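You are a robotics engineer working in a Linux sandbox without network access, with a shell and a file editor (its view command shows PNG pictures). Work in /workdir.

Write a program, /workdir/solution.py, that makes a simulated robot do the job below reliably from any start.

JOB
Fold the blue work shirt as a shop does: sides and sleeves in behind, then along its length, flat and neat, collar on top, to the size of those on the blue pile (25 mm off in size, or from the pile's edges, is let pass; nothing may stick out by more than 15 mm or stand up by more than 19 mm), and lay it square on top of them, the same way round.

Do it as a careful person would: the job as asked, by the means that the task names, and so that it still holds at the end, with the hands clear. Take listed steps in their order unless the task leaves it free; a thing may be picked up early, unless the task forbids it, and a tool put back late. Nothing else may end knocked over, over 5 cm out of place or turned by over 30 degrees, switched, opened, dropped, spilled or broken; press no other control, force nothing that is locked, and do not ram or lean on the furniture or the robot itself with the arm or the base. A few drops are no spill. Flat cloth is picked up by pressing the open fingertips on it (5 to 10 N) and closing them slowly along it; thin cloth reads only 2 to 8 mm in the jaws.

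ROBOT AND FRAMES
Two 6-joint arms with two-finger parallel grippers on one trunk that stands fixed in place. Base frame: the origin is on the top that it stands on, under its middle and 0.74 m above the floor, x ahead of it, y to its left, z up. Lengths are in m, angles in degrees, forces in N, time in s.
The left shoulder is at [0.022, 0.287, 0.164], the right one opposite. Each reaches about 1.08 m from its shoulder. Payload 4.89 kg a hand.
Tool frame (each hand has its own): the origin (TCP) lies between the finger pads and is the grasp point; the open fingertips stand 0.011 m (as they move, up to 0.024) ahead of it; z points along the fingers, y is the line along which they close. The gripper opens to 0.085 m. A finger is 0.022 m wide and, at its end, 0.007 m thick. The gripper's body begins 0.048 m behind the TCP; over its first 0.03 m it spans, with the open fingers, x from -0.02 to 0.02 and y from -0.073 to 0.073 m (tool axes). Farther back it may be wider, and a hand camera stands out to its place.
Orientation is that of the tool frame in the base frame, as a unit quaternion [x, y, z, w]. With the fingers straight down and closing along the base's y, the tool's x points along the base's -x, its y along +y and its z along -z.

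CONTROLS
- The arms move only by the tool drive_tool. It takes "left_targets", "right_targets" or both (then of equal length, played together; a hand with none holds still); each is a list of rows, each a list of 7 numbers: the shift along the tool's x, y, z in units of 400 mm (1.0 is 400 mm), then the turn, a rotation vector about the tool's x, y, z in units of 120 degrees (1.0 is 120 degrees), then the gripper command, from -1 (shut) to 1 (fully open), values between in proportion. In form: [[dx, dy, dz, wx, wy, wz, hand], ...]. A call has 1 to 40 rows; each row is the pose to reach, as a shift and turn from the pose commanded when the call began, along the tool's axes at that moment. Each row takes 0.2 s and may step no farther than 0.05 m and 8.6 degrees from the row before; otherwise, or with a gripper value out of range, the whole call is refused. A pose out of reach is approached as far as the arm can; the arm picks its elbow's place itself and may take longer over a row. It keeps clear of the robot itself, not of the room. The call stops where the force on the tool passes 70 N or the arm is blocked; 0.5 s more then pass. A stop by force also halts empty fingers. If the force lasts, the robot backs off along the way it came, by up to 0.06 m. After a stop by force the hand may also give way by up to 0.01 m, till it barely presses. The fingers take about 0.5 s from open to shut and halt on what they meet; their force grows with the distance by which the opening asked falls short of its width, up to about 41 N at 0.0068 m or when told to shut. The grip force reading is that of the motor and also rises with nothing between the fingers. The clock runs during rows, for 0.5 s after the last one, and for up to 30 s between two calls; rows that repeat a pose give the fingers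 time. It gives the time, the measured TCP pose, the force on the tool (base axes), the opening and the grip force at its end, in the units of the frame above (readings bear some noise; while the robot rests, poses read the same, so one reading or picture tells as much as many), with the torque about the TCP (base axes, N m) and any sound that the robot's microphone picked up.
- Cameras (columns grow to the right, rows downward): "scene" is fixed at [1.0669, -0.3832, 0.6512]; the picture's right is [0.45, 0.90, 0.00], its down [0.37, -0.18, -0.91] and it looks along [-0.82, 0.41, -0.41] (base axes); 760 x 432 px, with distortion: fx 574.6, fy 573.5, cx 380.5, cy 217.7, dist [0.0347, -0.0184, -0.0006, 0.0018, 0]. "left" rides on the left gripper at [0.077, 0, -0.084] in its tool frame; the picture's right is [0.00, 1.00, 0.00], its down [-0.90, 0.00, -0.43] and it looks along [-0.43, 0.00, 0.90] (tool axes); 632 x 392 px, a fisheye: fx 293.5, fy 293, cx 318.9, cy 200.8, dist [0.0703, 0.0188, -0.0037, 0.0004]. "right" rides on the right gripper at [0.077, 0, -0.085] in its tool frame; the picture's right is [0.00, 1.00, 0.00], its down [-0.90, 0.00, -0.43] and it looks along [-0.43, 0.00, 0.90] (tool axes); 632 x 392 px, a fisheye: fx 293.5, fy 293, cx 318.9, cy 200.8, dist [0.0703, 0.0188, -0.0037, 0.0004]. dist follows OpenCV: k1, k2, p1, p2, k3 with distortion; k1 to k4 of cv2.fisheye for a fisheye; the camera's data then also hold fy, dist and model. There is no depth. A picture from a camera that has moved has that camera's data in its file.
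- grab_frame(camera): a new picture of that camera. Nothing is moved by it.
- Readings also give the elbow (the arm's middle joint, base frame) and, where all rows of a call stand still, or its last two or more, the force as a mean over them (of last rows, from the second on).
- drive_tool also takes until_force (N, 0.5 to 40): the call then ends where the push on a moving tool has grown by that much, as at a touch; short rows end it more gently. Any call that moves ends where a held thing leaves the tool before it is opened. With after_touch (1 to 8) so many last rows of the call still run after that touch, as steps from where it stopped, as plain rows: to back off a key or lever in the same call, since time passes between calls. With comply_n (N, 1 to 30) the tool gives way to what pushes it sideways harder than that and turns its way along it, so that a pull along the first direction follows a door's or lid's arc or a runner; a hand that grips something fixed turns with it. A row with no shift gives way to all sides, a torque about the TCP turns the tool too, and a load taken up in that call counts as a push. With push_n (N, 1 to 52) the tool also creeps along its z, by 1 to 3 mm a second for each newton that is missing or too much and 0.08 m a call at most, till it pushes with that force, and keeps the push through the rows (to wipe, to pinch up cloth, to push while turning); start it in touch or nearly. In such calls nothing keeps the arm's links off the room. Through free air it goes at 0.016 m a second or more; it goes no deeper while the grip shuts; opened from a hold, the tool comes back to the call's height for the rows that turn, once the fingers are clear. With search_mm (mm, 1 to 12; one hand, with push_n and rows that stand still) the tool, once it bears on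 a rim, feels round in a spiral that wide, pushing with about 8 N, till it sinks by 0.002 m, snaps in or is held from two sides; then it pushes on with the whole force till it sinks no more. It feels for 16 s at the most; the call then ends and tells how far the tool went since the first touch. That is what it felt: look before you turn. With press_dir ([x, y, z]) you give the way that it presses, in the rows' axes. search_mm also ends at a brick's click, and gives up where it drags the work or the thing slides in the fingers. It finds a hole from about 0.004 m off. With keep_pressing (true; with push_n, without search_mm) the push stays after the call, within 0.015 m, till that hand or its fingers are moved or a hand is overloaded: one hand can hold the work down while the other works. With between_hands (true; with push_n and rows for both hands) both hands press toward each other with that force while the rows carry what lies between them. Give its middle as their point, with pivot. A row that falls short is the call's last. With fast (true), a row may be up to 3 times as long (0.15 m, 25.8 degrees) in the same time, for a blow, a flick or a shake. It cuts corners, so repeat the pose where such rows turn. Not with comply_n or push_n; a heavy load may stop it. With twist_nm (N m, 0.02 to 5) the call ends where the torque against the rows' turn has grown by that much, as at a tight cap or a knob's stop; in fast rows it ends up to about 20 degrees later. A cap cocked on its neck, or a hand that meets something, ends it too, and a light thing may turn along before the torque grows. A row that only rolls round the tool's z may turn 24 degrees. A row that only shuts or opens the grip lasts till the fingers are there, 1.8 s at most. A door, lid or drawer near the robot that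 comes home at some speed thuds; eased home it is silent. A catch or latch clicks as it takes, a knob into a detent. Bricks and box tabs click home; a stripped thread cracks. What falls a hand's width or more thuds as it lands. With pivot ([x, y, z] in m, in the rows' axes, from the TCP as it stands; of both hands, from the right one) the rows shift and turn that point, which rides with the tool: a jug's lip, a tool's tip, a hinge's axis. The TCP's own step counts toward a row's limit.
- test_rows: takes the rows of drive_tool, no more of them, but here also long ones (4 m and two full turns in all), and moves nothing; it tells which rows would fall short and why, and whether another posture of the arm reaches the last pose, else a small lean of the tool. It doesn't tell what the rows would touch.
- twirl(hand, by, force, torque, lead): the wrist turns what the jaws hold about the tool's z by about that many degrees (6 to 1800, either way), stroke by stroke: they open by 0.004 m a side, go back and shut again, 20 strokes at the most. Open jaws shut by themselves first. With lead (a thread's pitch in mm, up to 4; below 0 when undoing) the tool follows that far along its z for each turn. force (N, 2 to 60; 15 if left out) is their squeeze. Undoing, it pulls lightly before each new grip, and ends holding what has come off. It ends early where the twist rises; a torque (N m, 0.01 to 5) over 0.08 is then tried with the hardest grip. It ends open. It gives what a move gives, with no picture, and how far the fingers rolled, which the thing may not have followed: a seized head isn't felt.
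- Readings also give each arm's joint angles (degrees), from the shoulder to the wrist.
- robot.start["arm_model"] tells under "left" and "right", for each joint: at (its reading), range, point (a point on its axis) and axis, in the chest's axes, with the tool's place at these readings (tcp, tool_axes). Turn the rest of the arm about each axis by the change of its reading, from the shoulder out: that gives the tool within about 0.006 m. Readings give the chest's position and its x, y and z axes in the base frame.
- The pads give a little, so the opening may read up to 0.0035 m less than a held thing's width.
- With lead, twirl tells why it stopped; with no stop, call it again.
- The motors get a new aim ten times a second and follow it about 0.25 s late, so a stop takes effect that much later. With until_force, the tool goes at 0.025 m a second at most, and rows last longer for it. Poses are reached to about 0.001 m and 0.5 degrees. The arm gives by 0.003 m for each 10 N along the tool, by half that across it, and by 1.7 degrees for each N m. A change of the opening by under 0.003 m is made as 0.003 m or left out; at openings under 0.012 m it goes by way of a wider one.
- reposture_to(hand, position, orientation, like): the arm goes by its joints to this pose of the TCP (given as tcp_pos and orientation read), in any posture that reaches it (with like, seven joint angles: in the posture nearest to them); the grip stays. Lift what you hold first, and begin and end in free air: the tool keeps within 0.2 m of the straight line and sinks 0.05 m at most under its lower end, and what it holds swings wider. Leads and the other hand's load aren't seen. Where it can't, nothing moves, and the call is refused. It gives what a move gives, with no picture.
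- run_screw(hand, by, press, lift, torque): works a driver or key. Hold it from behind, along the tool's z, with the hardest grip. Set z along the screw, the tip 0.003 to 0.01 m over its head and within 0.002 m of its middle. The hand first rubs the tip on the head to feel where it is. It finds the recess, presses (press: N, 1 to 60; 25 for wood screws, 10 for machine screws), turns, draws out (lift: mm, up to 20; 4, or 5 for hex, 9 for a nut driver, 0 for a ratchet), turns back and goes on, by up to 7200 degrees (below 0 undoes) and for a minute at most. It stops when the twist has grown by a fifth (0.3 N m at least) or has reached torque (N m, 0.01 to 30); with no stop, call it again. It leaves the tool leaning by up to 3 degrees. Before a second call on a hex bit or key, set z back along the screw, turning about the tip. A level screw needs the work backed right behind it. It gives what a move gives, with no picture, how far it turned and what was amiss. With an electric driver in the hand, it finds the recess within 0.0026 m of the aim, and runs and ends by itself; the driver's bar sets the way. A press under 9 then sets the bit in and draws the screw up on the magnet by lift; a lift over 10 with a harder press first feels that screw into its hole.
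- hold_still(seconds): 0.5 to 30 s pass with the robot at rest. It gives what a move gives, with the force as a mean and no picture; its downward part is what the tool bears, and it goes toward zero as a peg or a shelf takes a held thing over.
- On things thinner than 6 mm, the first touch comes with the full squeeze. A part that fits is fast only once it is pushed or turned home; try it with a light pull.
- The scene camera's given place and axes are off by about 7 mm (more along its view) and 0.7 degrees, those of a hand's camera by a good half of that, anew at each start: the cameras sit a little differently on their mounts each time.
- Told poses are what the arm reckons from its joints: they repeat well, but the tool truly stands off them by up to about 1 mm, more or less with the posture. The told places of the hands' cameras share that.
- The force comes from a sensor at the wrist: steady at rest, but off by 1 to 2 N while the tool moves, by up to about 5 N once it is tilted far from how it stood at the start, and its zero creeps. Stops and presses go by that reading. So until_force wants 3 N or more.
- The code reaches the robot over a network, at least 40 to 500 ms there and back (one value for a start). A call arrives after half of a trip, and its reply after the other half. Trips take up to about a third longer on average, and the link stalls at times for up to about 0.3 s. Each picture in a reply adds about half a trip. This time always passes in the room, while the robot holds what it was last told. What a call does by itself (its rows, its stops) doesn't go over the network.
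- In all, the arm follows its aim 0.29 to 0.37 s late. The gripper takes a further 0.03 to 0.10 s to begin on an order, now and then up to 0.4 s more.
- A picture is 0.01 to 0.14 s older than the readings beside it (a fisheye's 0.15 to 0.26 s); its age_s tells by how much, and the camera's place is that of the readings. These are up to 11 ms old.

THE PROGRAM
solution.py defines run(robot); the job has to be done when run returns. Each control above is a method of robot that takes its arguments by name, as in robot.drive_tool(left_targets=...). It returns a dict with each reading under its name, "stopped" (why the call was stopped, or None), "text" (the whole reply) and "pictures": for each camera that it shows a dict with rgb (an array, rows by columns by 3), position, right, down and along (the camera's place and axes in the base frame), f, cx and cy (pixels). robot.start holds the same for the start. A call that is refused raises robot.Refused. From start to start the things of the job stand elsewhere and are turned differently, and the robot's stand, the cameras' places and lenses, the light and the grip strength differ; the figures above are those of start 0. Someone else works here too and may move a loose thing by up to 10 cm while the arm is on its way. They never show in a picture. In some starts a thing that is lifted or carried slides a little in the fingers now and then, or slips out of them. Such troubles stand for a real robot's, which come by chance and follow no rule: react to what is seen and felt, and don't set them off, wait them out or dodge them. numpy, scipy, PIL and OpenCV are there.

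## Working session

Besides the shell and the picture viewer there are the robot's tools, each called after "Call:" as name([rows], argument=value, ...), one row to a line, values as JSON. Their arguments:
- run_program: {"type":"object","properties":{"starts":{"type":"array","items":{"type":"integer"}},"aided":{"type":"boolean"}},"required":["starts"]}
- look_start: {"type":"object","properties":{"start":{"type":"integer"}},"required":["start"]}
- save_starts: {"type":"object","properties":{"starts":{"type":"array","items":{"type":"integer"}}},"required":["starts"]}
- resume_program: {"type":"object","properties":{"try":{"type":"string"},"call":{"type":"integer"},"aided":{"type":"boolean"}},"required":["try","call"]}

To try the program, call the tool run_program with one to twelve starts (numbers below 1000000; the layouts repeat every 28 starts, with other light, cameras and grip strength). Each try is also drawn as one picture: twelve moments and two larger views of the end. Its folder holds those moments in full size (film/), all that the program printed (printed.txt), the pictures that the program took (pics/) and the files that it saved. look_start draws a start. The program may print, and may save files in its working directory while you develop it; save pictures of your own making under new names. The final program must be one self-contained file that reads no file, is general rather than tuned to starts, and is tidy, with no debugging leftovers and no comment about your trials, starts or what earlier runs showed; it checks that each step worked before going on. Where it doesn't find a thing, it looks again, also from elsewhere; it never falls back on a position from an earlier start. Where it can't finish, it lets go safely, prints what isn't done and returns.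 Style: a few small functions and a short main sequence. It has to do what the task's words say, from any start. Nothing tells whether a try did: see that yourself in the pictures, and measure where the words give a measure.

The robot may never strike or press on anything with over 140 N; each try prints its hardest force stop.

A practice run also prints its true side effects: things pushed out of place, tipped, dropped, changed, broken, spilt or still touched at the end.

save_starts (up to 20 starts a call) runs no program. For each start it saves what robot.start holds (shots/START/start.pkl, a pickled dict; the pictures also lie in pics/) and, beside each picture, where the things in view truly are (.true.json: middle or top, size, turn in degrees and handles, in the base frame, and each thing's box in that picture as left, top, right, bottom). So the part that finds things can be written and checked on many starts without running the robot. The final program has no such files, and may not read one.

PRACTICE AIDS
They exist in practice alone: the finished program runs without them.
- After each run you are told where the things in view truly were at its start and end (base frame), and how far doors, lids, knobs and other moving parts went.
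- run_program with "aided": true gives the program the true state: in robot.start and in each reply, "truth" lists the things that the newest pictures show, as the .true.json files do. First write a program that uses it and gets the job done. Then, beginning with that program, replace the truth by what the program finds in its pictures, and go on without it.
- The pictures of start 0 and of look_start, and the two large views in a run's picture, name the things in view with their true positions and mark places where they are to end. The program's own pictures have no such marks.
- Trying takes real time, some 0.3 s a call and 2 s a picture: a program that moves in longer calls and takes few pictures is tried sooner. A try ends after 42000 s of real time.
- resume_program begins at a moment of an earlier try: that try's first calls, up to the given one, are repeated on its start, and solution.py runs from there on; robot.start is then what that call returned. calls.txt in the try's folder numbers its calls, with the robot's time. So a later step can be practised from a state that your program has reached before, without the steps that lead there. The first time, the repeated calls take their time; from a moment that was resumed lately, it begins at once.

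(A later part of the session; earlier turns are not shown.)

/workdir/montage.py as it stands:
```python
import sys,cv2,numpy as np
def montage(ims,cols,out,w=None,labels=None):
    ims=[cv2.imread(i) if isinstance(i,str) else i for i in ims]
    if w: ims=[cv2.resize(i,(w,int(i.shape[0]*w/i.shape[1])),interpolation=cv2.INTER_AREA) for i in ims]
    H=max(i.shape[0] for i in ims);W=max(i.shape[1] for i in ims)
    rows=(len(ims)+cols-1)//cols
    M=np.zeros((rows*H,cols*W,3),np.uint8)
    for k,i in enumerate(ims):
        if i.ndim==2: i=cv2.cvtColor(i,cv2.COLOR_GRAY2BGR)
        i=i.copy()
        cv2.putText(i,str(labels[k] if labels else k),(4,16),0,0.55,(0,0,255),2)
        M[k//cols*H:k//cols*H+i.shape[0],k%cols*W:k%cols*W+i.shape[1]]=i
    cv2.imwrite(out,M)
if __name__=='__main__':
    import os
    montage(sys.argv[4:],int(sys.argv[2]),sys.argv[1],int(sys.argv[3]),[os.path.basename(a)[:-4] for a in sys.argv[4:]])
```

View /workdir/v/a.png

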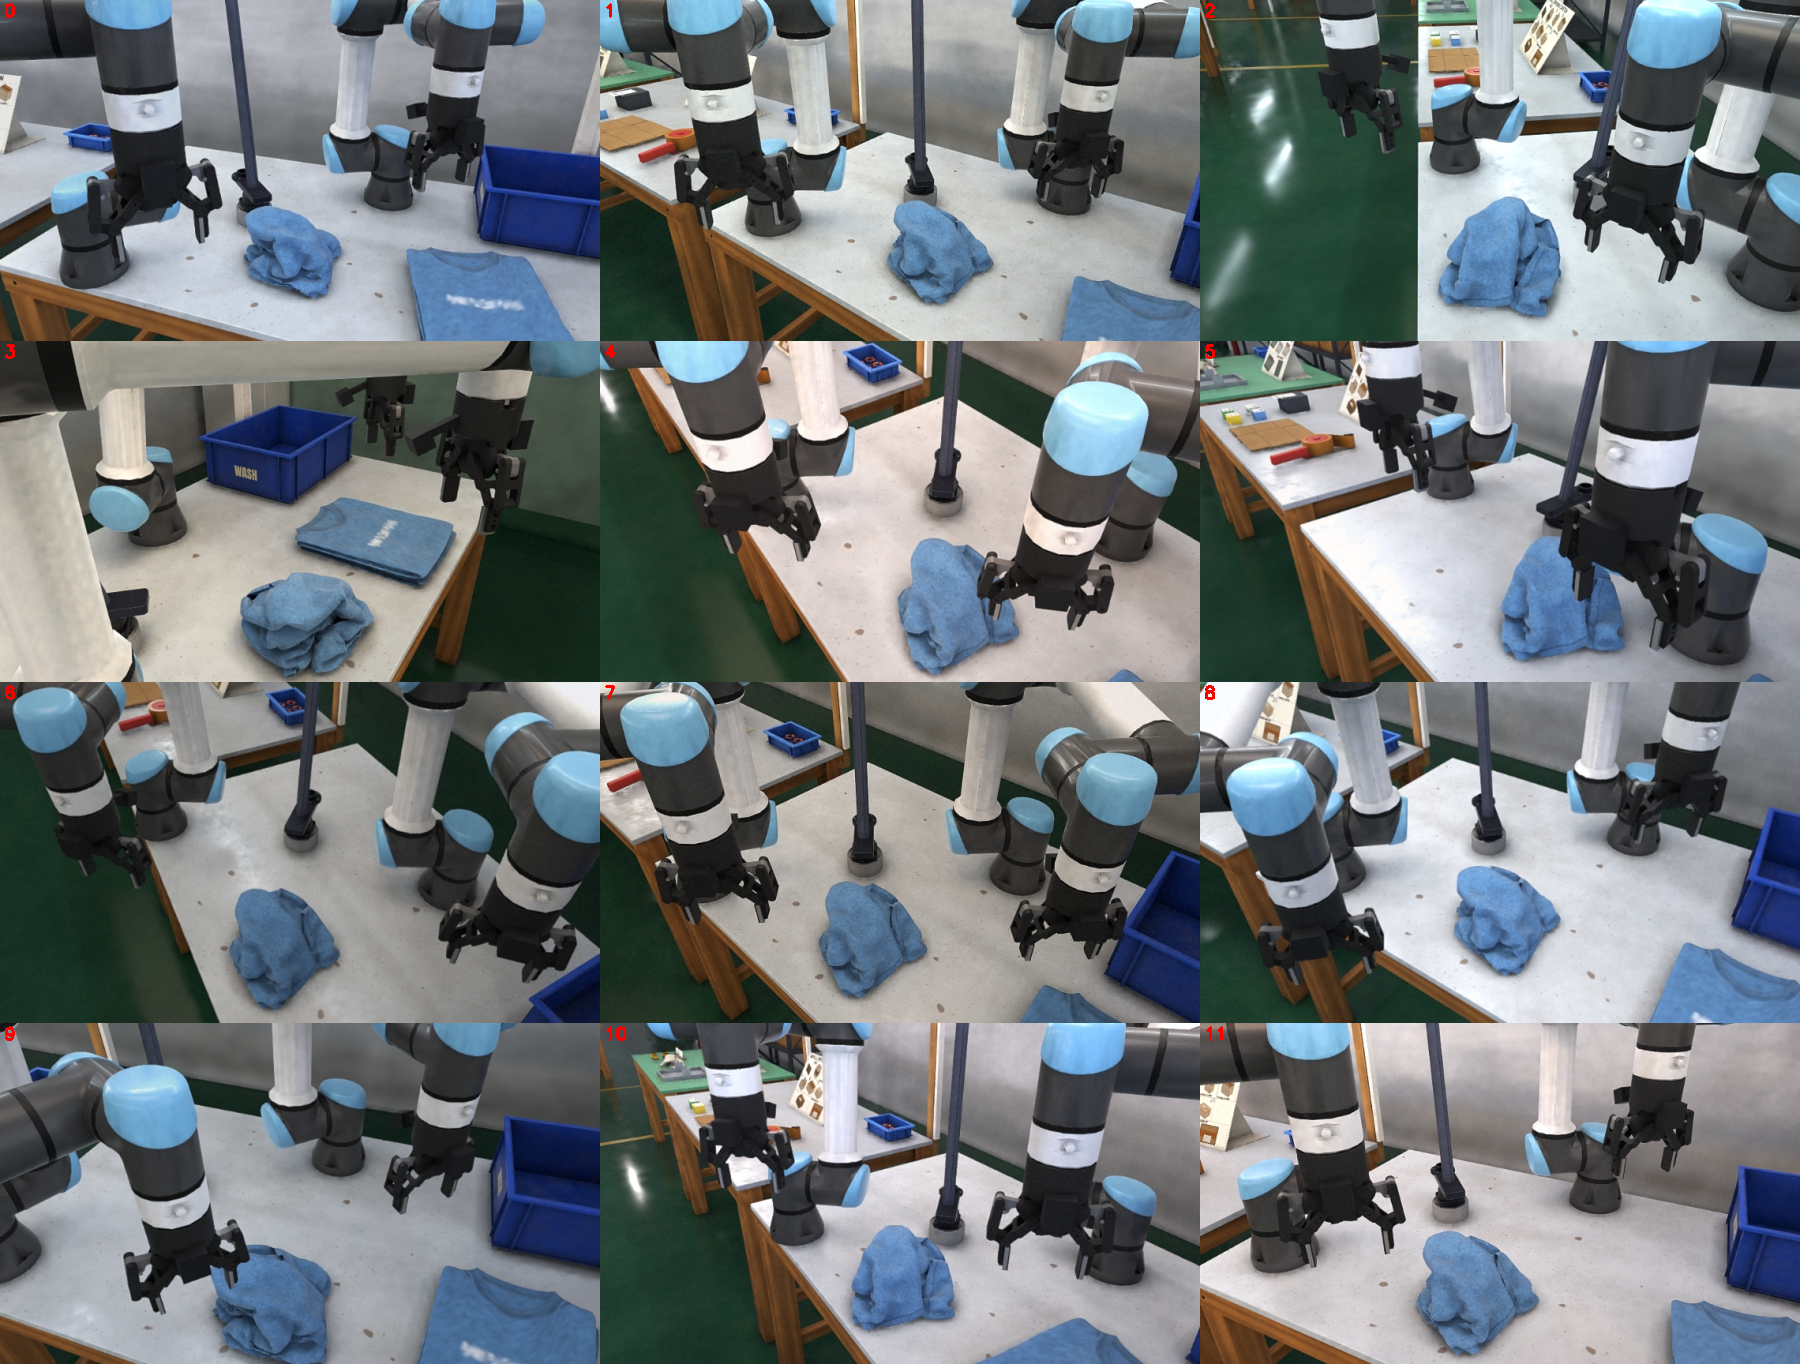

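View /workdir/v/b.png

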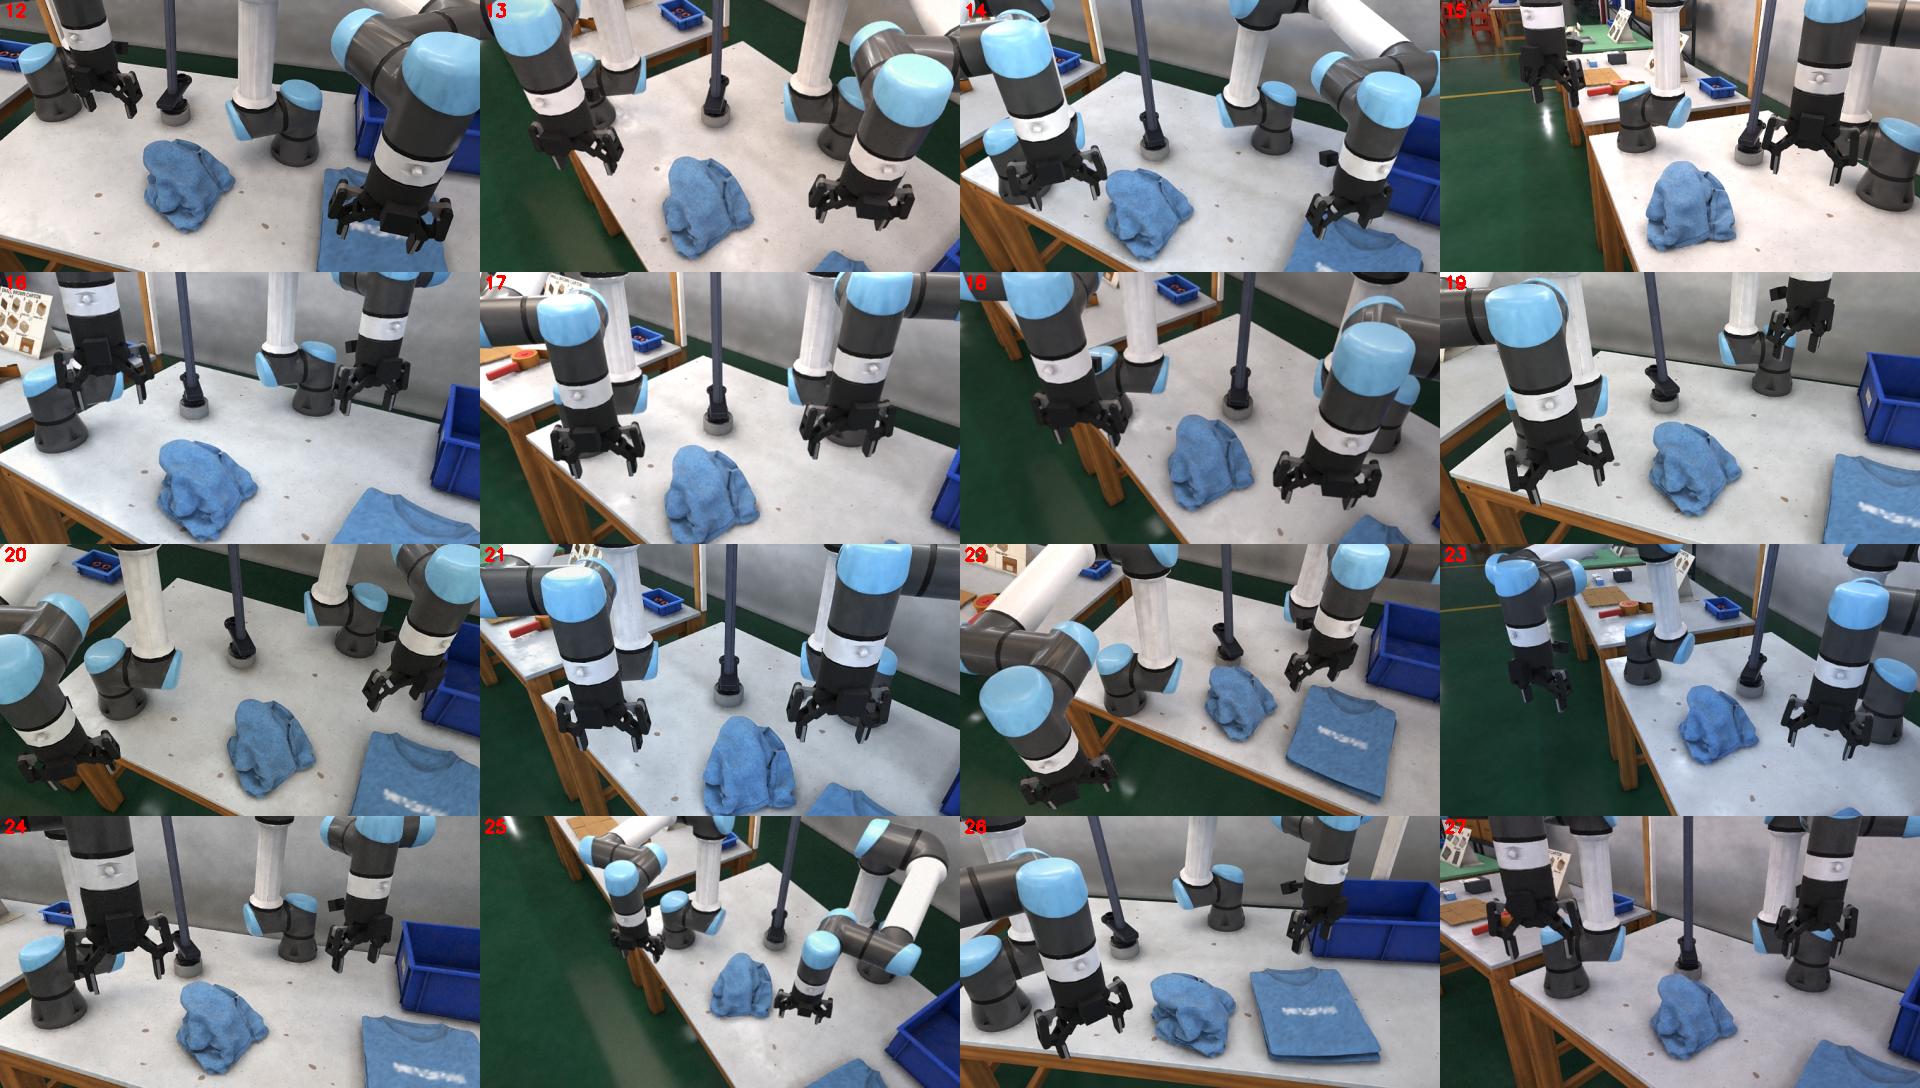

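```bash
cd /workdir; python3 -c "
import json,pickle,numpy as np
for i in range(28):
    T={}
    for c in ['scene','left','right']:
        for t in json.load(open(f'shots/{i}/pics/000_{c}.true.json'))['things']:
            T[(t['name'],tuple(t['centre']) if 'centre' in t else str(t.get('top')))]=t
    s=pickle.load(open(f'shots/{i}/start.pkl','rb'))
    print('---',i,'cam',s['pictures']['scene']['position'],s['pictures']['scene']['f'],s['pictures']['scene']['rgb'].shape,'base',s['arm_model']['left']['point'][0],s['arm_model']['right']['point'][0], s['pictures']['left']['f'],s['pictures']['left']['rgb'].shape)
    for t in T.values():
        if t['name']=='blue work shirt':
            o=np.array(t['own_corners']);
            print('  shirt',t['centre'],t['top_z'],t['lies_open'],'own',t['own_corners'],'neck',t['neck'])
        else: print('  ',t['name'],t.get('centre'),t.get('size'),t.get('yaw'),t.get('foot_top_z'))
"
```

```text
--- 0 cam [ 1.0669 -0.3832  0.6512] 574.6 (432, 760, 3) base [0.06, 0.42, 0.0] [0.06, -0.42, 0.0] 293.5 (392, 632, 3)
  shirt [0.219, 0.003, 0.045] 0.133 0.13 own [[0.213, -0.007, 0.055], [0.303, -0.017, 0.001], [0.234, -0.018, 0.001], [0.263, 0.121, 0.001]] neck [0.237, 0.037, 0.004]
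   folded blue work shirt [0.539, 0.302, 0.029] [0.286, 0.372, 0.02] 58.0 [0.02, 0.039]
   folded blue work shirt [0.537, 0.307, 0.009] [0.286, 0.372, 0.02] 55.0 [-0.004, 0.022]
--- 1 cam [ 1.1562 -0.2054  0.6692] 574.6 (432, 760, 3) base [0.06, 0.42, 0.0] [0.06, -0.42, 0.0] 293.5 (392, 632, 3)
  shirt [0.283, -0.019, 0.045] 0.133 0.13 own [[0.275, -0.028, 0.055], [0.361, -0.056, 0.002], [0.294, -0.044, 0.001], [0.35, 0.087, 0.001]] neck [0.307, 0.011, 0.004]
   folded blue work shirt [0.622, 0.302, 0.029] [0.286, 0.372, 0.02] 55.0 [0.02, 0.039]
   folded blue work shirt [0.618, 0.305, 0.009] [0.286, 0.372, 0.02] 53.0 [-0.004, 0.022]
--- 2 cam [0.9341 0.3832 0.6784] 574.6 (432, 760, 3) base [0.06, 0.42, 0.0] [0.06, -0.42, 0.0] 293.5 (392, 632, 3)
  shirt [0.339, -0.027, 0.045] 0.133 0.13 own [[0.329, -0.034, 0.055], [0.408, -0.079, 0.002], [0.345, -0.053, 0.001], [0.427, 0.063, 0.001]] neck [0.369, -0.003, 0.004]
   folded blue work shirt [0.718, 0.412, 0.029] [0.286, 0.372, 0.02] 41.0 [0.02, 0.039]
   folded blue work shirt [0.724, 0.425, 0.009] [0.286, 0.372, 0.02] 39.0 [-0.004, 0.022]
--- 3 cam [ 0.1917 -0.6682  0.5939] 574.6 (432, 760, 3) base [0.06, 0.42, 0.0] [0.06, -0.42, 0.0] 293.5 (392, 632, 3)
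  shirt [0.331, -0.038, 0.045] 0.133 0.13 own [[0.327, -0.049, 0.055], [0.417, -0.049, 0.002], [0.349, -0.058, 0.001], [0.363, 0.084, 0.001]] neck [0.345, -0.002, 0.004]
   folded blue work shirt [0.59, 0.256, 0.029] [0.286, 0.372, 0.02] 48.0 [0.02, 0.039]
   folded blue work shirt [0.59, 0.263, 0.009] [0.286, 0.372, 0.02] 45.0 [-0.004, 0.022]
--- 4 cam [0.9066 0.0428 0.8055] 574.6 (432, 760, 3) base [0.06, 0.42, 0.0] [0.06, -0.42, 0.0] 293.5 (392, 632, 3)
  shirt [0.319, 0.046, 0.045] 0.133 0.13 own [[0.311, 0.037, 0.055], [0.395, 0.005, 0.002], [0.329, 0.021, 0.001], [0.391, 0.149, 0.001]] neck [0.345, 0.075, 0.004]
   folded blue work shirt [0.625, 0.355, 0.029] [0.286, 0.372, 0.02] 44.0 [0.02, 0.039]
   folded blue work shirt [0.628, 0.366, 0.009] [0.286, 0.372, 0.02] 42.0 [-0.004, 0.022]
--- 5 cam [0.7648 0.6882 0.6158] 574.6 (432, 760, 3) base [0.06, 0.42, 0.0] [0.06, -0.42, 0.0] 293.5 (392, 632, 3)
  shirt [0.217, 0.201, 0.045] 0.133 0.13 own [[0.213, 0.189, 0.055], [0.303, 0.193, 0.002], [0.236, 0.181, 0.001], [0.243, 0.324, 0.001]] neck [0.23, 0.237, 0.004]
   folded blue work shirt [0.259, 0.667, 0.029] [0.286, 0.372, 0.02] 89.0 [0.02, 0.039]
   folded blue work shirt [0.254, 0.677, 0.009] [0.286, 0.372, 0.02] 87.0 [-0.004, 0.022]
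--- 6 cam [0.933  0.2892 0.885 ] 574.6 (432, 760, 3) base [0.06, 0.42, 0.0] [0.06, -0.42, 0.0] 293.5 (392, 632, 3)
  shirt [0.365, 0.058, 0.045] 0.133 0.13 own [[0.362, 0.046, 0.055], [0.452, 0.054, 0.001], [0.385, 0.039, 0.001], [0.385, 0.182, 0.001]] neck [0.376, 0.095, 0.004]
   folded blue work shirt [0.667, 0.428, 0.029] [0.286, 0.372, 0.02] 47.0 [0.02, 0.039]
   folded blue work shirt [0.667, 0.437, 0.009] [0.286, 0.372, 0.02] 44.0 [-0.004, 0.022]
--- 7 cam [0.9847 0.0508 0.8357] 574.6 (432, 760, 3) base [0.06, 0.42, 0.0] [0.06, -0.42, 0.0] 293.5 (392, 632, 3)
  shirt [0.273, 0.007, 0.045] 0.133 0.13 own [[0.265, -0.002, 0.055], [0.351, -0.029, 0.002], [0.284, -0.017, 0.001], [0.34, 0.114, 0.001]] neck [0.297, 0.038, 0.004]
   folded blue work shirt [0.631, 0.393, 0.029] [0.286, 0.372, 0.02] 50.0 [0.02, 0.039]
   folded blue work shirt [0.63, 0.399, 0.009] [0.286, 0.372, 0.02] 47.0 [-0.004, 0.022]
--- 8 cam [ 1.0564 -0.1837  0.7938] 574.6 (432, 760, 3) base [0.06, 0.42, 0.0] [0.06, -0.42, 0.0] 293.5 (392, 632, 3)
  shirt [0.306, -0.031, 0.045] 0.133 0.13 own [[0.299, -0.041, 0.055], [0.389, -0.057, 0.002], [0.32, -0.054, 0.001], [0.359, 0.083, 0.001]] neck [0.327, 0.002, 0.004]
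   folded blue work shirt [0.674, 0.339, 0.029] [0.286, 0.372, 0.02] 44.0 [0.02, 0.039]
   folded blue work shirt [0.677, 0.35, 0.009] [0.286, 0.372, 0.02] 41.0 [-0.004, 0.022]
--- 9 cam [ 0.9466 -0.1259  0.7632] 574.6 (432, 760, 3) base [0.06, 0.42, 0.0] [0.06, -0.42, 0.0] 293.5 (392, 632, 3)
  shirt [0.43, 0.051, 0.045] 0.133 0.13 own [[0.426, 0.04, 0.055], [0.516, 0.045, 0.002], [0.449, 0.032, 0.001], [0.454, 0.174, 0.001]] neck [0.442, 0.088, 0.004]
   folded blue work shirt [0.713, 0.389, 0.029] [0.286, 0.372, 0.02] 39.0 [0.02, 0.039]
   folded blue work shirt [0.719, 0.401, 0.009] [0.286, 0.372, 0.02] 36.0 [-0.004, 0.022]
--- 10 cam [1.0834 0.0758 0.6804] 574.6 (432, 760, 3) base [0.06, 0.42, 0.0] [0.06, -0.42, 0.0] 293.5 (392, 632, 3)
  shirt [0.251, -0.076, 0.045] 0.133 0.13 own [[0.241, -0.083, 0.055], [0.317, -0.132, 0.002], [0.255, -0.102, 0.001], [0.343, 0.009, 0.001]] neck [0.282, -0.054, 0.004]
   folded blue work shirt [0.505, 0.28, 0.029] [0.286, 0.372, 0.02] 39.0 [0.02, 0.039]
   folded blue work shirt [0.512, 0.292, 0.009] [0.286, 0.372, 0.02] 36.0 [-0.004, 0.022]
--- 11 cam [ 1.0864 -0.2246  0.6367] 574.6 (432, 760, 3) base [0.06, 0.42, 0.0] [0.06, -0.42, 0.0] 293.5 (392, 632, 3)
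  shirt [0.354, -0.043, 0.045] 0.133 0.13 own [[0.345, -0.051, 0.055], [0.426, -0.092, 0.002], [0.361, -0.069, 0.001], [0.436, 0.052, 0.001]] neck [0.383, -0.018, 0.004]
   folded blue work shirt [0.726, 0.349, 0.029] [0.286, 0.372, 0.02] 53.0 [0.02, 0.039]
   folded blue work shirt [0.722, 0.352, 0.009] [0.286, 0.372, 0.02] 50.0 [-0.004, 0.022]
--- 12 cam [0.9041 0.4769 0.7756] 574.6 (432, 760, 3) base [0.06, 0.42, 0.0] [0.06, -0.42, 0.0] 293.5 (392, 632, 3)
  shirt [0.286, 0.141, 0.045] 0.133 0.13 own [[0.286, 0.13, 0.055], [0.371, 0.16, 0.001], [0.31, 0.129, 0.001], [0.275, 0.267, 0.001]] neck [0.287, 0.18, 0.004]
   folded blue work shirt [0.291, 0.659, 0.029] [0.286, 0.372, 0.02] 91.0 [0.02, 0.039]
   folded blue work shirt [0.284, 0.666, 0.009] [0.286, 0.372, 0.02] 89.0 [-0.004, 0.022]
--- 13 cam [0.9211 0.1555 0.8554] 574.6 (432, 760, 3) base [0.06, 0.42, 0.0] [0.06, -0.42, 0.0] 293.5 (392, 632, 3)
  shirt [0.363, 0.023, 0.045] 0.133 0.13 own [[0.357, 0.013, 0.055], [0.445, -0.006, 0.001], [0.377, 0.0, 0.001], [0.419, 0.135, 0.001]] neck [0.385, 0.055, 0.004]
   folded blue work shirt [0.657, 0.382, 0.029] [0.286, 0.372, 0.02] 52.0 [0.02, 0.039]
   folded blue work shirt [0.654, 0.386, 0.009] [0.286, 0.372, 0.02] 49.0 [-0.004, 0.022]
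--- 14 cam [ 1.0158 -0.1188  0.8215] 574.6 (432, 760, 3) base [0.06, 0.42, 0.0] [0.06, -0.42, 0.0] 293.5 (392, 632, 3)
  shirt [0.27, -0.083, 0.045] 0.133 0.13 own [[0.263, -0.093, 0.055], [0.351, -0.113, 0.002], [0.283, -0.106, 0.001], [0.328, 0.029, 0.001]] neck [0.292, -0.051, 0.004]
   folded blue work shirt [0.608, 0.367, 0.029] [0.286, 0.372, 0.02] 43.0 [0.02, 0.039]
   folded blue work shirt [0.612, 0.379, 0.009] [0.286, 0.372, 0.02] 40.0 [-0.004, 0.022]
--- 15 cam [1.1368 0.2315 0.6201] 574.6 (432, 760, 3) base [0.06, 0.42, 0.0] [0.06, -0.42, 0.0] 293.5 (392, 632, 3)
  shirt [0.385, -0.069, 0.045] 0.133 0.13 own [[0.377, -0.078, 0.055], [0.463, -0.106, 0.002], [0.396, -0.093, 0.001], [0.452, 0.037, 0.001]] neck [0.409, -0.039, 0.004]
   folded blue work shirt [0.767, 0.351, 0.029] [0.286, 0.372, 0.02] 45.0 [0.02, 0.039]
   folded blue work shirt [0.769, 0.361, 0.009] [0.286, 0.372, 0.02] 43.0 [-0.004, 0.022]
--- 16 cam [ 1.1051 -0.0975  0.6416] 574.6 (432, 760, 3) base [0.06, 0.42, 0.0] [0.06, -0.42, 0.0] 293.5 (392, 632, 3)
  shirt [0.404, -0.038, 0.045] 0.133 0.13 own [[0.397, -0.048, 0.055], [0.486, -0.065, 0.002], [0.418, -0.061, 0.001], [0.458, 0.076, 0.001]] neck [0.425, -0.005, 0.004]
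   folded blue work shirt [0.719, 0.329, 0.029] [0.286, 0.372, 0.02] 37.0 [0.02, 0.039]
   folded blue work shirt [0.725, 0.339, 0.009] [0.286, 0.372, 0.02] 34.0 [-0.004, 0.022]
--- 17 cam [ 1.01   -0.0561  0.7232] 574.6 (432, 760, 3) base [0.06, 0.42, 0.0] [0.06, -0.42, 0.0] 293.5 (392, 632, 3)
  shirt [0.326, -0.051, 0.045] 0.133 0.13 own [[0.317, -0.059, 0.055], [0.396, -0.102, 0.002], [0.332, -0.077, 0.001], [0.412, 0.041, 0.001]] neck [0.356, -0.026, 0.004]
   folded blue work shirt [0.697, 0.346, 0.029] [0.286, 0.372, 0.02] 45.0 [0.02, 0.039]
   folded blue work shirt [0.698, 0.357, 0.009] [0.286, 0.372, 0.02] 43.0 [-0.004, 0.022]
--- 18 cam [ 0.8967 -0.0071  0.8419] 574.6 (432, 760, 3) base [0.06, 0.42, 0.0] [0.06, -0.42, 0.0] 293.5 (392, 632, 3)
  shirt [0.239, -0.076, 0.045] 0.133 0.13 own [[0.231, -0.085, 0.055], [0.315, -0.118, 0.002], [0.249, -0.101, 0.001], [0.312, 0.026, 0.001]] neck [0.265, -0.048, 0.004]
   folded blue work shirt [0.565, 0.335, 0.029] [0.286, 0.372, 0.02] 47.0 [0.02, 0.039]
   folded blue work shirt [0.565, 0.344, 0.009] [0.286, 0.372, 0.02] 44.0 [-0.004, 0.022]
--- 19 cam [ 0.9916 -0.4186  0.7073] 574.6 (432, 760, 3) base [0.06, 0.42, 0.0] [0.06, -0.42, 0.0] 293.5 (392, 632, 3)
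  shirt [0.331, -0.077, 0.045] 0.133 0.13 own [[0.322, -0.084, 0.055], [0.399, -0.131, 0.002], [0.336, -0.103, 0.001], [0.421, 0.011, 0.001]] neck [0.362, -0.053, 0.004]
   folded blue work shirt [0.68, 0.282, 0.029] [0.286, 0.372, 0.02] 39.0 [0.02, 0.039]
--- 20 cam [ 0.874  -0.2898  0.9006] 574.6 (432, 760, 3) base [0.06, 0.42, 0.0] [0.06, -0.42, 0.0] 293.5 (392, 632, 3)
  shirt [0.363, -0.051, 0.045] 0.133 0.13 own [[0.352, -0.056, 0.055], [0.421, -0.115, 0.002], [0.364, -0.077, 0.001], [0.466, 0.022, 0.001]] neck [0.397, -0.032, 0.004]
   folded blue work shirt [0.63, 0.248, 0.029] [0.286, 0.372, 0.02] 46.0 [0.02, 0.039]
   folded blue work shirt [0.631, 0.258, 0.009] [0.286, 0.372, 0.02] 43.0 [-0.004, 0.022]
--- 21 cam [ 0.9767 -0.0077  0.7478] 574.6 (432, 760, 3) base [0.06, 0.42, 0.0] [0.06, -0.42, 0.0] 293.5 (392, 632, 3)
  shirt [0.323, 0.051, 0.045] 0.133 0.13 own [[0.312, 0.046, 0.055], [0.379, -0.015, 0.002], [0.323, 0.024, 0.001], [0.428, 0.12, 0.001]] neck [0.357, 0.068, 0.004]
   folded blue work shirt [0.569, 0.269, 0.029] [0.286, 0.372, 0.02] 50.0 [0.02, 0.039]
   folded blue work shirt [0.568, 0.274, 0.009] [0.286, 0.372, 0.02] 48.0 [-0.004, 0.022]
--- 22 cam [ 0.8465 -0.4234  0.917 ] 519.7 (432, 760, 3) base [0.06, 0.42, 0.0] [0.06, -0.42, 0.0] 293.5 (392, 632, 3)
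  shirt [0.206, -0.061, 0.045] 0.133 0.13 own [[0.197, -0.068, 0.055], [0.277, -0.11, 0.002], [0.213, -0.087, 0.001], [0.29, 0.033, 0.001]] neck [0.236, -0.035, 0.004]
   folded blue work shirt [0.442, 0.207, 0.029] [0.286, 0.372, 0.02] 43.0 [0.02, 0.039]
   folded blue work shirt [0.446, 0.218, 0.009] [0.286, 0.372, 0.02] 41.0 [-0.004, 0.022]
--- 23 cam [1.1551 0.2033 0.7425] 574.6 (432, 760, 3) base [0.06, 0.42, 0.0] [0.06, -0.42, 0.0] 293.5 (392, 632, 3)
  shirt [0.275, -0.051, 0.045] 0.133 0.13 own [[0.27, -0.062, 0.055], [0.361, -0.064, 0.002], [0.293, -0.071, 0.001], [0.309, 0.07, 0.001]] neck [0.29, -0.015, 0.004]
   folded blue work shirt [0.652, 0.372, 0.029] [0.286, 0.372, 0.02] 53.0 [0.02, 0.039]
   folded blue work shirt [0.649, 0.375, 0.009] [0.286, 0.372, 0.02] 50.0 [-0.004, 0.022]
--- 24 cam [ 1.0721 -0.3074  0.6723] 574.6 (432, 760, 3) base [0.06, 0.42, 0.0] [0.06, -0.42, 0.0] 293.5 (392, 632, 3)
  shirt [0.34, -0.034, 0.045] 0.133 0.13 own [[0.331, -0.041, 0.055], [0.409, -0.087, 0.002], [0.346, -0.06, 0.001], [0.429, 0.056, 0.001]] neck [0.371, -0.01, 0.004]
   folded blue work shirt [0.695, 0.353, 0.029] [0.286, 0.372, 0.02] 50.0 [0.02, 0.039]
   folded blue work shirt [0.693, 0.359, 0.009] [0.286, 0.372, 0.02] 47.0 [-0.004, 0.022]
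--- 25 cam [ 1.1002 -0.0016  1.1503] 574.6 (432, 760, 3) base [0.06, 0.42, 0.0] [0.06, -0.42, 0.0] 293.5 (392, 632, 3)
  shirt [0.286, -0.088, 0.045] 0.133 0.13 own [[0.275, -0.093, 0.055], [0.34, -0.155, 0.001], [0.285, -0.115, 0.001], [0.392, -0.021, 0.001]] neck [0.321, -0.071, 0.004]
   folded blue work shirt [0.686, 0.304, 0.029] [0.286, 0.372, 0.02] 38.0 [0.02, 0.039]
   folded blue work shirt [0.692, 0.315, 0.009] [0.286, 0.372, 0.02] 36.0 [-0.004, 0.022]
--- 26 cam [ 1.0016 -0.4227  0.7354] 574.6 (432, 760, 3) base [0.06, 0.42, 0.0] [0.06, -0.42, 0.0] 293.5 (392, 632, 3)
  shirt [0.399, -0.008, 0.045] 0.133 0.13 own [[0.391, -0.018, 0.055], [0.478, -0.044, 0.001], [0.41, -0.033, 0.001], [0.463, 0.099, 0.001]] neck [0.423, 0.022, 0.004]
   folded blue work shirt [0.581, 0.268, 0.029] [0.286, 0.372, 0.02] 55.0 [0.02, 0.039]
   folded blue work shirt [0.577, 0.27, 0.009] [0.286, 0.372, 0.02] 52.0 [-0.004, 0.022]
--- 27 cam [ 1.1346 -0.0964  0.6576] 574.6 (432, 760, 3) base [0.06, 0.42, 0.0] [0.06, -0.42, 0.0] 293.5 (392, 632, 3)
  shirt [0.28, -0.022, 0.045] 0.133 0.13 own [[0.271, -0.03, 0.055], [0.355, -0.064, 0.002], [0.289, -0.047, 0.001], [0.353, 0.08, 0.001]] neck [0.306, 0.007, 0.004]
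   folded blue work shirt [0.608, 0.333, 0.029] [0.286, 0.372, 0.02] 49.0 [0.02, 0.039]
   folded blue work shirt [0.608, 0.339, 0.009] [0.286, 0.372, 0.02] 47.0 [-0.004, 0.022]
```

```bash
cd /workdir; python3 -c "
from montage import *
montage([f'shots/{i}/pics/000_left.png' for i in range(28)],5,'v/a.png',380)
"; python3 -c "import mujoco; print(mujoco.__version__)"; ls /workdir/pics /workdir/runs
```

```text
3.10.0
/workdir/pics:

/workdir/runs:
003_start1
```

View /workdir/v/a.png

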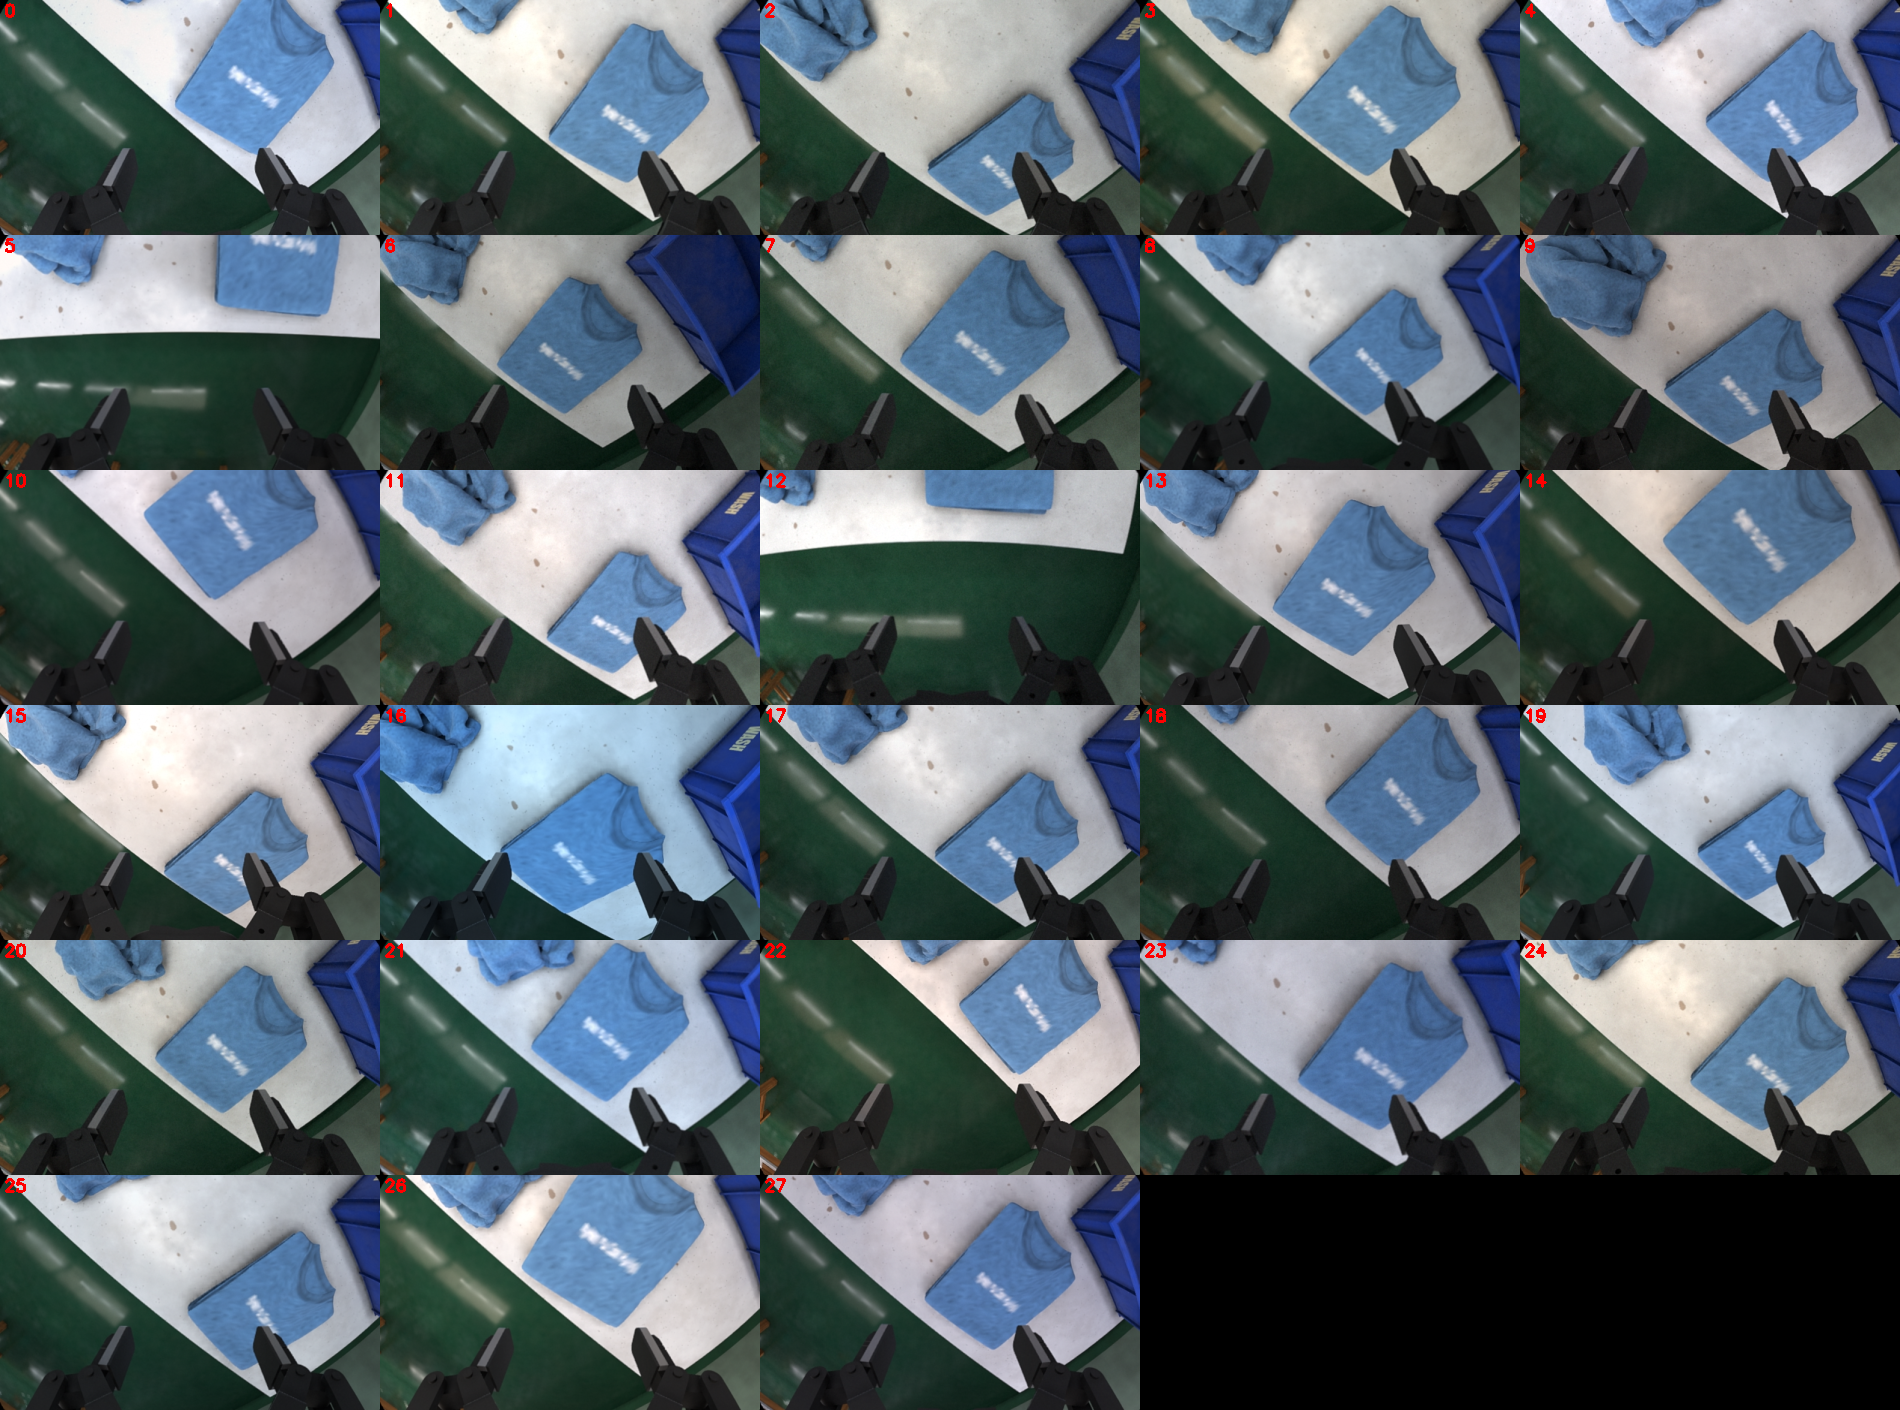

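```bash
cd /workdir; cat > lib.py <<'E'
import numpy as np, cv2, pickle, time
from scipy.spatial.transform import Rotation as Rot, Slerp
HANDS=('left','right')
def down(yaw=0.0, tilt=0.0, roll=0.0):
    """fingers down; yaw about base z; tilt>0 swings the fingers toward the yaw heading"""
    return Rot.from_euler('z',yaw,degrees=True)*Rot.from_euler('y',-tilt,degrees=True)*Rot.from_euler('x',roll,degrees=True)*Rot.from_quat([0,1,0,0])
def project(pic,P):
    P=np.asarray(P,float)
    d=P-np.asarray(pic['position'])
    x,y,z=d@np.asarray(pic['right']),d@np.asarray(pic['down']),d@np.asarray(pic['along'])
    k=pic['dist']
    if pic['model']=='fisheye':
        r=np.hypot(x,y)+1e-12; th=np.arctan2(r,z); t2=th*th
        s=th*(1+t2*(k[0]+t2*(k[1]+t2*(k[2]+t2*k[3]))))/r
        u,v=x*s,y*s; bad=th>1.25
    else:
        bad=z<0.01; z=np.maximum(z,0.01); a,b=x/z,y/z; r2=a*a+b*b; bad|=r2>1.2
        s=1+r2*(k[0]+r2*(k[1]+r2*k[4]))
        u=a*s+2*k[2]*a*b+k[3]*(r2+2*a*a); v=b*s+k[2]*(r2+2*b*b)+2*k[3]*a*b
    uv=np.stack([pic['cx']+pic['f']*u,pic['cy']+pic['fy']*v],-1)
    uv[bad]=-1e4
    return uv
def rays(pic,uv):
    uv=np.asarray(uv,float); shp=uv.shape[:-1]; uv=uv.reshape(-1,1,2)
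    K=np.array([[pic['f'],0,pic['cx']],[0,pic['fy'],pic['cy']],[0,0,1.]])
    k=np.asarray(pic['dist'],float)
    n=(cv2.fisheye.undistortPoints(uv,K,k) if pic['model']=='fisheye' else cv2.undistortPoints(uv,K,k)).reshape(-1,2)
    d=n[:,:1]*np.asarray(pic['right'])+n[:,1:]*np.asarray(pic['down'])+np.asarray(pic['along'])
    return (d/np.linalg.norm(d,axis=1,keepdims=True)).reshape(*shp,3)
def onplane(pic,uv,z=0.0):
    d=rays(pic,uv); p=np.asarray(pic['position'])
    return p+d*((z-p[2])/d[...,2:])
def ortho(pic,x0,x1,y0,y1,res=0.002,z=0.0):
    """top view: rows run toward -x, columns toward -y"""
    X,Y=np.meshgrid(np.arange(x1,x0,-res),np.arange(y1,y0,-res),indexing='ij')
    uv=project(pic,np.stack([X,Y,np.full_like(X,z)],-1)).astype(np.float32)
    return cv2.remap(pic['rgb'],uv[...,0],uv[...,1],cv2.INTER_LINEAR)
class Rig:
    def __init__(s,robot):
        s.r=robot; s.last=robot.start; s.p={};s.R={};s.g={}
        for h in HANDS:
            s.sync(h); w=s.last[h+'_gripper_width']; s.g[h]=-1.0 if w<0.015 else min(1.0,w/0.085*2-1)
    def sync(s,h):
        s.p[h]=np.array(s.last[h+'_tcp_pos']); s.R[h]=Rot.from_quat(s.last[h+'_orientation'])
    def rows(s,h,path):
        Ri=s.R[h].inv()
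        return [[*map(float,Ri.apply(p-s.p[h])/0.4),*map(float,(Ri*R).as_rotvec(degrees=True)/120),float(g)] for p,R,g in path]
    def play(s,paths,**kw):
        n=len(next(iter(paths.values())))
        i=0
        while i<n:
            j=i+1
            while j<n and j-i<40 and all((s.R[h].inv()*paths[h][j][1]).magnitude()<2.9 for h in paths): j+=1
            s.last=s.r.drive_tool(**{h+'_targets':s.rows(h,P[i:j]) for h,P in paths.items()},**kw)
            for h,P in paths.items():
                s.p[h],s.R[h],s.g[h]=P[j-1]
                err=np.linalg.norm(s.p[h]-s.last[h+'_tcp_pos'])
                if s.last['stopped'] or 'push_n' in kw or err>0.012:
                    if 'push_n' not in kw: print('  resync',h,round(err,4),s.last['stopped'])
                    s.sync(h)
            if s.last['stopped']: break
            i=j
        return s.last
    def plan(s,ways,step=0.045,turn=8.0,hold=0):
        """ways: hand -> list of (p,R,g), any None keeps; legs are synchronous"""
        cur={h:(s.p[h],s.R[h],s.g[h]) for h in ways}; paths={h:[] for h in ways}
        for k in range(len(next(iter(ways.values())))):
            nxt={}
            for h in ways:
                w=tuple(ways[h][k])+(None,)*3
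                nxt[h]=(cur[h][0] if w[0] is None else np.array(w[0],float),cur[h][1] if w[1] is None else w[1],cur[h][2] if w[2] is None else w[2])
            st=step[k] if np.ndim(step) else step
            n=max(max(1,np.ceil(np.linalg.norm(nxt[h][0]-cur[h][0])/st),np.ceil(np.degrees((cur[h][1].inv()*nxt[h][1]).magnitude())/turn)) for h in ways)
            for h in ways:
                rv=(cur[h][1].inv()*nxt[h][1]).as_rotvec()
                for t in np.arange(1,n+1)/n:
                    paths[h].append((cur[h][0]+t*(nxt[h][0]-cur[h][0]),cur[h][1]*Rot.from_rotvec(t*rv),cur[h][2]+t*(nxt[h][2]-cur[h][2])))
            cur=nxt
        for h in ways: paths[h]+=[paths[h][-1]]*hold
        return paths
    def go(s,step=0.045,turn=8.0,hold=0,kw={},**ways):
        return s.play(s.plan(ways,step,turn,hold),**kw)
    def snap(s,cam,name=None):
        r=s.r.grab_frame(camera=cam); pic=r['pictures'][cam]
        if name:
            d=dict(pic); d['truth']=r.get('truth'); d['read']={k:v for k,v in s.last.items() if k not in('pictures','arm_model')}
            pickle.dump(d,open(f'{name}_{cam}.pkl','wb'))
        return pic
E
cat > mk.sh <<'E'
#!/bin/bash
cat lib.py "$@" > solution.py
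E
chmod +x mk.sh
cat > e1.py <<'E'
def run(robot):
    g=Rig(robot); t=time.time()
    print(robot.start.keys())
    g.go(left=[((0.42,0.25,0.62),down(0,-20))],right=[((0.42,-0.25,0.62),down(0,-20))])
    print(g.last['text'], g.last.keys(), list(g.last['pictures']), time.time()-t)
    g.snap('left','a');g.snap('right','a');g.snap('scene','a')
    print(time.time()-t)
    g.go(left=[((0.55,0.5,0.62),down(0,-20))],right=[((0.35,0.0,0.4),down(0,-25))])
    print(g.last['text'])
    g.snap('left','b');g.snap('right','b')
    print(time.time()-t)
E
./mk.sh e1.py
```

```text
(no output)
```

Call:
run_program(starts=[0], aided=true)

```text
start 0: the program ran to its end; ended at 5 s after 7 calls; force stops 0; side effects: none; picture: runs/004_start0/film.png
truly, at the start (base frame, m): blue work shirt middle [0.219, 0.003, 0.045], its own corners (two of the hem, then the upper outer ends) [[0.213, -0.007, 0.055], [0.303, -0.017, 0.001], [0.234, -0.018, 0.001], [0.263, 0.121, 0.001]], the middle of its top edge [0.237, 0.037, 0.004], 13% lying open; folded blue work shirt middle [0.539, 0.302, 0.029], turned 58.0 degrees; folded blue work shirt middle [0.537, 0.307, 0.009], turned 55.0 degrees
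truly, at the end (base frame, m): blue work shirt middle [0.219, 0.003, 0.045], its own corners (two of the hem, then the upper outer ends) [[0.213, -0.007, 0.055], [0.303, -0.017, 0.001], [0.234, -0.018, 0.001], [0.263, 0.121, 0.001]], the middle of its top edge [0.237, 0.037, 0.004], 13% lying open
, 'pictures', 'arm_model'])
time_s: 2.4
left_tcp_pos: [0.4205, 0.25, 0.6202]
left_orientation: [-0.001, 0.986, -0.001, -0.168]
left_wrist_force: [0.6, 0.0, 0.3]
left_torque: [0.0, 0.05, -0.04]
left_gripper_width: 0.0851
left_grip_force: 0.1
left_joint angles: [4.5, 16.0, 0.0, 22.0, 18.6, 88.3, 4.4]
left_elbow: [0.176, 0.404, 0.573]
right_tcp_pos: [0.4201, -0.2502, 0.62]
right_orientation: [0.0, 0.985, -0.002, -0.17]
right_wrist_force: [-0.7, -1.9, -0.8]
right_torque: [0.26, -0.04, -0.12]
right_gripper_width: 0.0851
right_grip_force: 0.0
right_joint angles: [4.7, 16.3, 0.0, 21.6, 18.3, 88.6, 4.4]
right_elbow: [0.178, -0.4031, 0.5721]
left joints allow a turn about the tool's z of: [180.0, -170.0]
right joints allow a turn about the tool's z of: [170.0, -180.0]
chest position: [0.0002, -0.0001, 0.1641]
chest axes: [[1.0, 0.0, -0.0001], [0.0, 1.0, 0.0], [0.0001, 0.0, 1.0]] dict_keys(['stopped', 'text', 'time_s', 'left_tcp_pos', 'left_orientation', 'left_wrist_force', 'left_torque', 'left_gripper_width', 'left_grip_force', 'left_joint angles', 'left_elbow', 'right_tcp_pos', 'right_orientation', 'right_wrist_force', 'right_torque', 'right_gripper_width', 'right_grip_force', 'right_joint angles', 'right_elbow', "left joints allow a turn about the tool's z of", "right joints allow a turn about the tool's z of", 'chest position', 'chest axes', 'truth', 'pictures']) [] 1.691992998123169
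4.275823593139648
  resync left 0.1494 None
  resync right 0.1702 None
time_s: 4.5
left_tcp_pos: [0.4802, 0.3679, 0.6188]
left_orientation: [-0.001, 0.985, -0.002, -0.172]
left_wrist_force: [0.4, -0.2, 0.5]
left_torque: [0.04, -0.01, -0.06]
left_gripper_width: 0.0851
left_grip_force: 0.1
left_joint angles: [-9.6, 26.9, 0.0, 3.9, 11.2, 93.0, -8.9]
left_elbow: [0.251, 0.4451, 0.5432]
left hand out of reach, approached as far as the arm can: row 4 (row 4: joint 3 at its end (1 is at the shoulder); short by 0.009 m and 0.0 degrees)
right_tcp_pos: [0.3847, -0.1248, 0.5104]
right_orientation: [-0.002, 0.98, -0.003, -0.197]
right_wrist_force: [-0.9, -1.3, -1.1]
right_torque: [0.17, -0.07, -0.1]
right_gripper_width: 0.0851
right_grip_force: 0.1
right_joint angles: [20.2, 7.6, 0.0, 54.3, 40.3, 82.7, 18.6]
right_elbow: [0.1099, -0.394, 0.585]
left joints allow a turn about the tool's z of: [160.0, -180.0]
right joints allow a turn about the tool's z of: [150.0, -190.0]
chest position: [0.0002, -0.0001, 0.1641]
chest axes: [[1.0, 0.0, 0.0], [0.0, 1.0, 0.0], [0.0, 0.0, 1.0]]
6.8597822189331055
```

```bash
cd /workdir; ls -R runs/004_start0; cat runs/004_start0/calls.txt; ls
```

```text
runs/004_start0:
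a_left.pkl
a_right.pkl
a_scene.pkl
b_left.pkl
b_right.pkl
calls.txt
film
film.png
pics
printed.txt
solution.py

runs/004_start0/film:
00_0s.png
01_0s.png
02_0s.png
03_3s.png
04_3s.png
05_3s.png
06_3s.png
07_3s.png
08_3s.png
09_5s.png
10_5s.png
11_5s.png

runs/004_start0/pics:
000_left.json
000_left.png
000_right.json
000_right.png
000_scene.json
000_scene.png
002_left.json
002_left.png
003_right.json
003_right.png
004_scene.json
004_scene.png
006_left.json
006_left.png
007_right.json
007_right.png
1 2.4 s drive_tool
2 2.5 s grab_frame
3 2.7 s grab_frame
4 2.9 s grab_frame
5 4.5 s drive_tool
6 4.7 s grab_frame
7 4.9 s grab_frame
e1.py
lib.py
mk.sh
montage.py
pics
runs
shots
solution.py
start0
v
```

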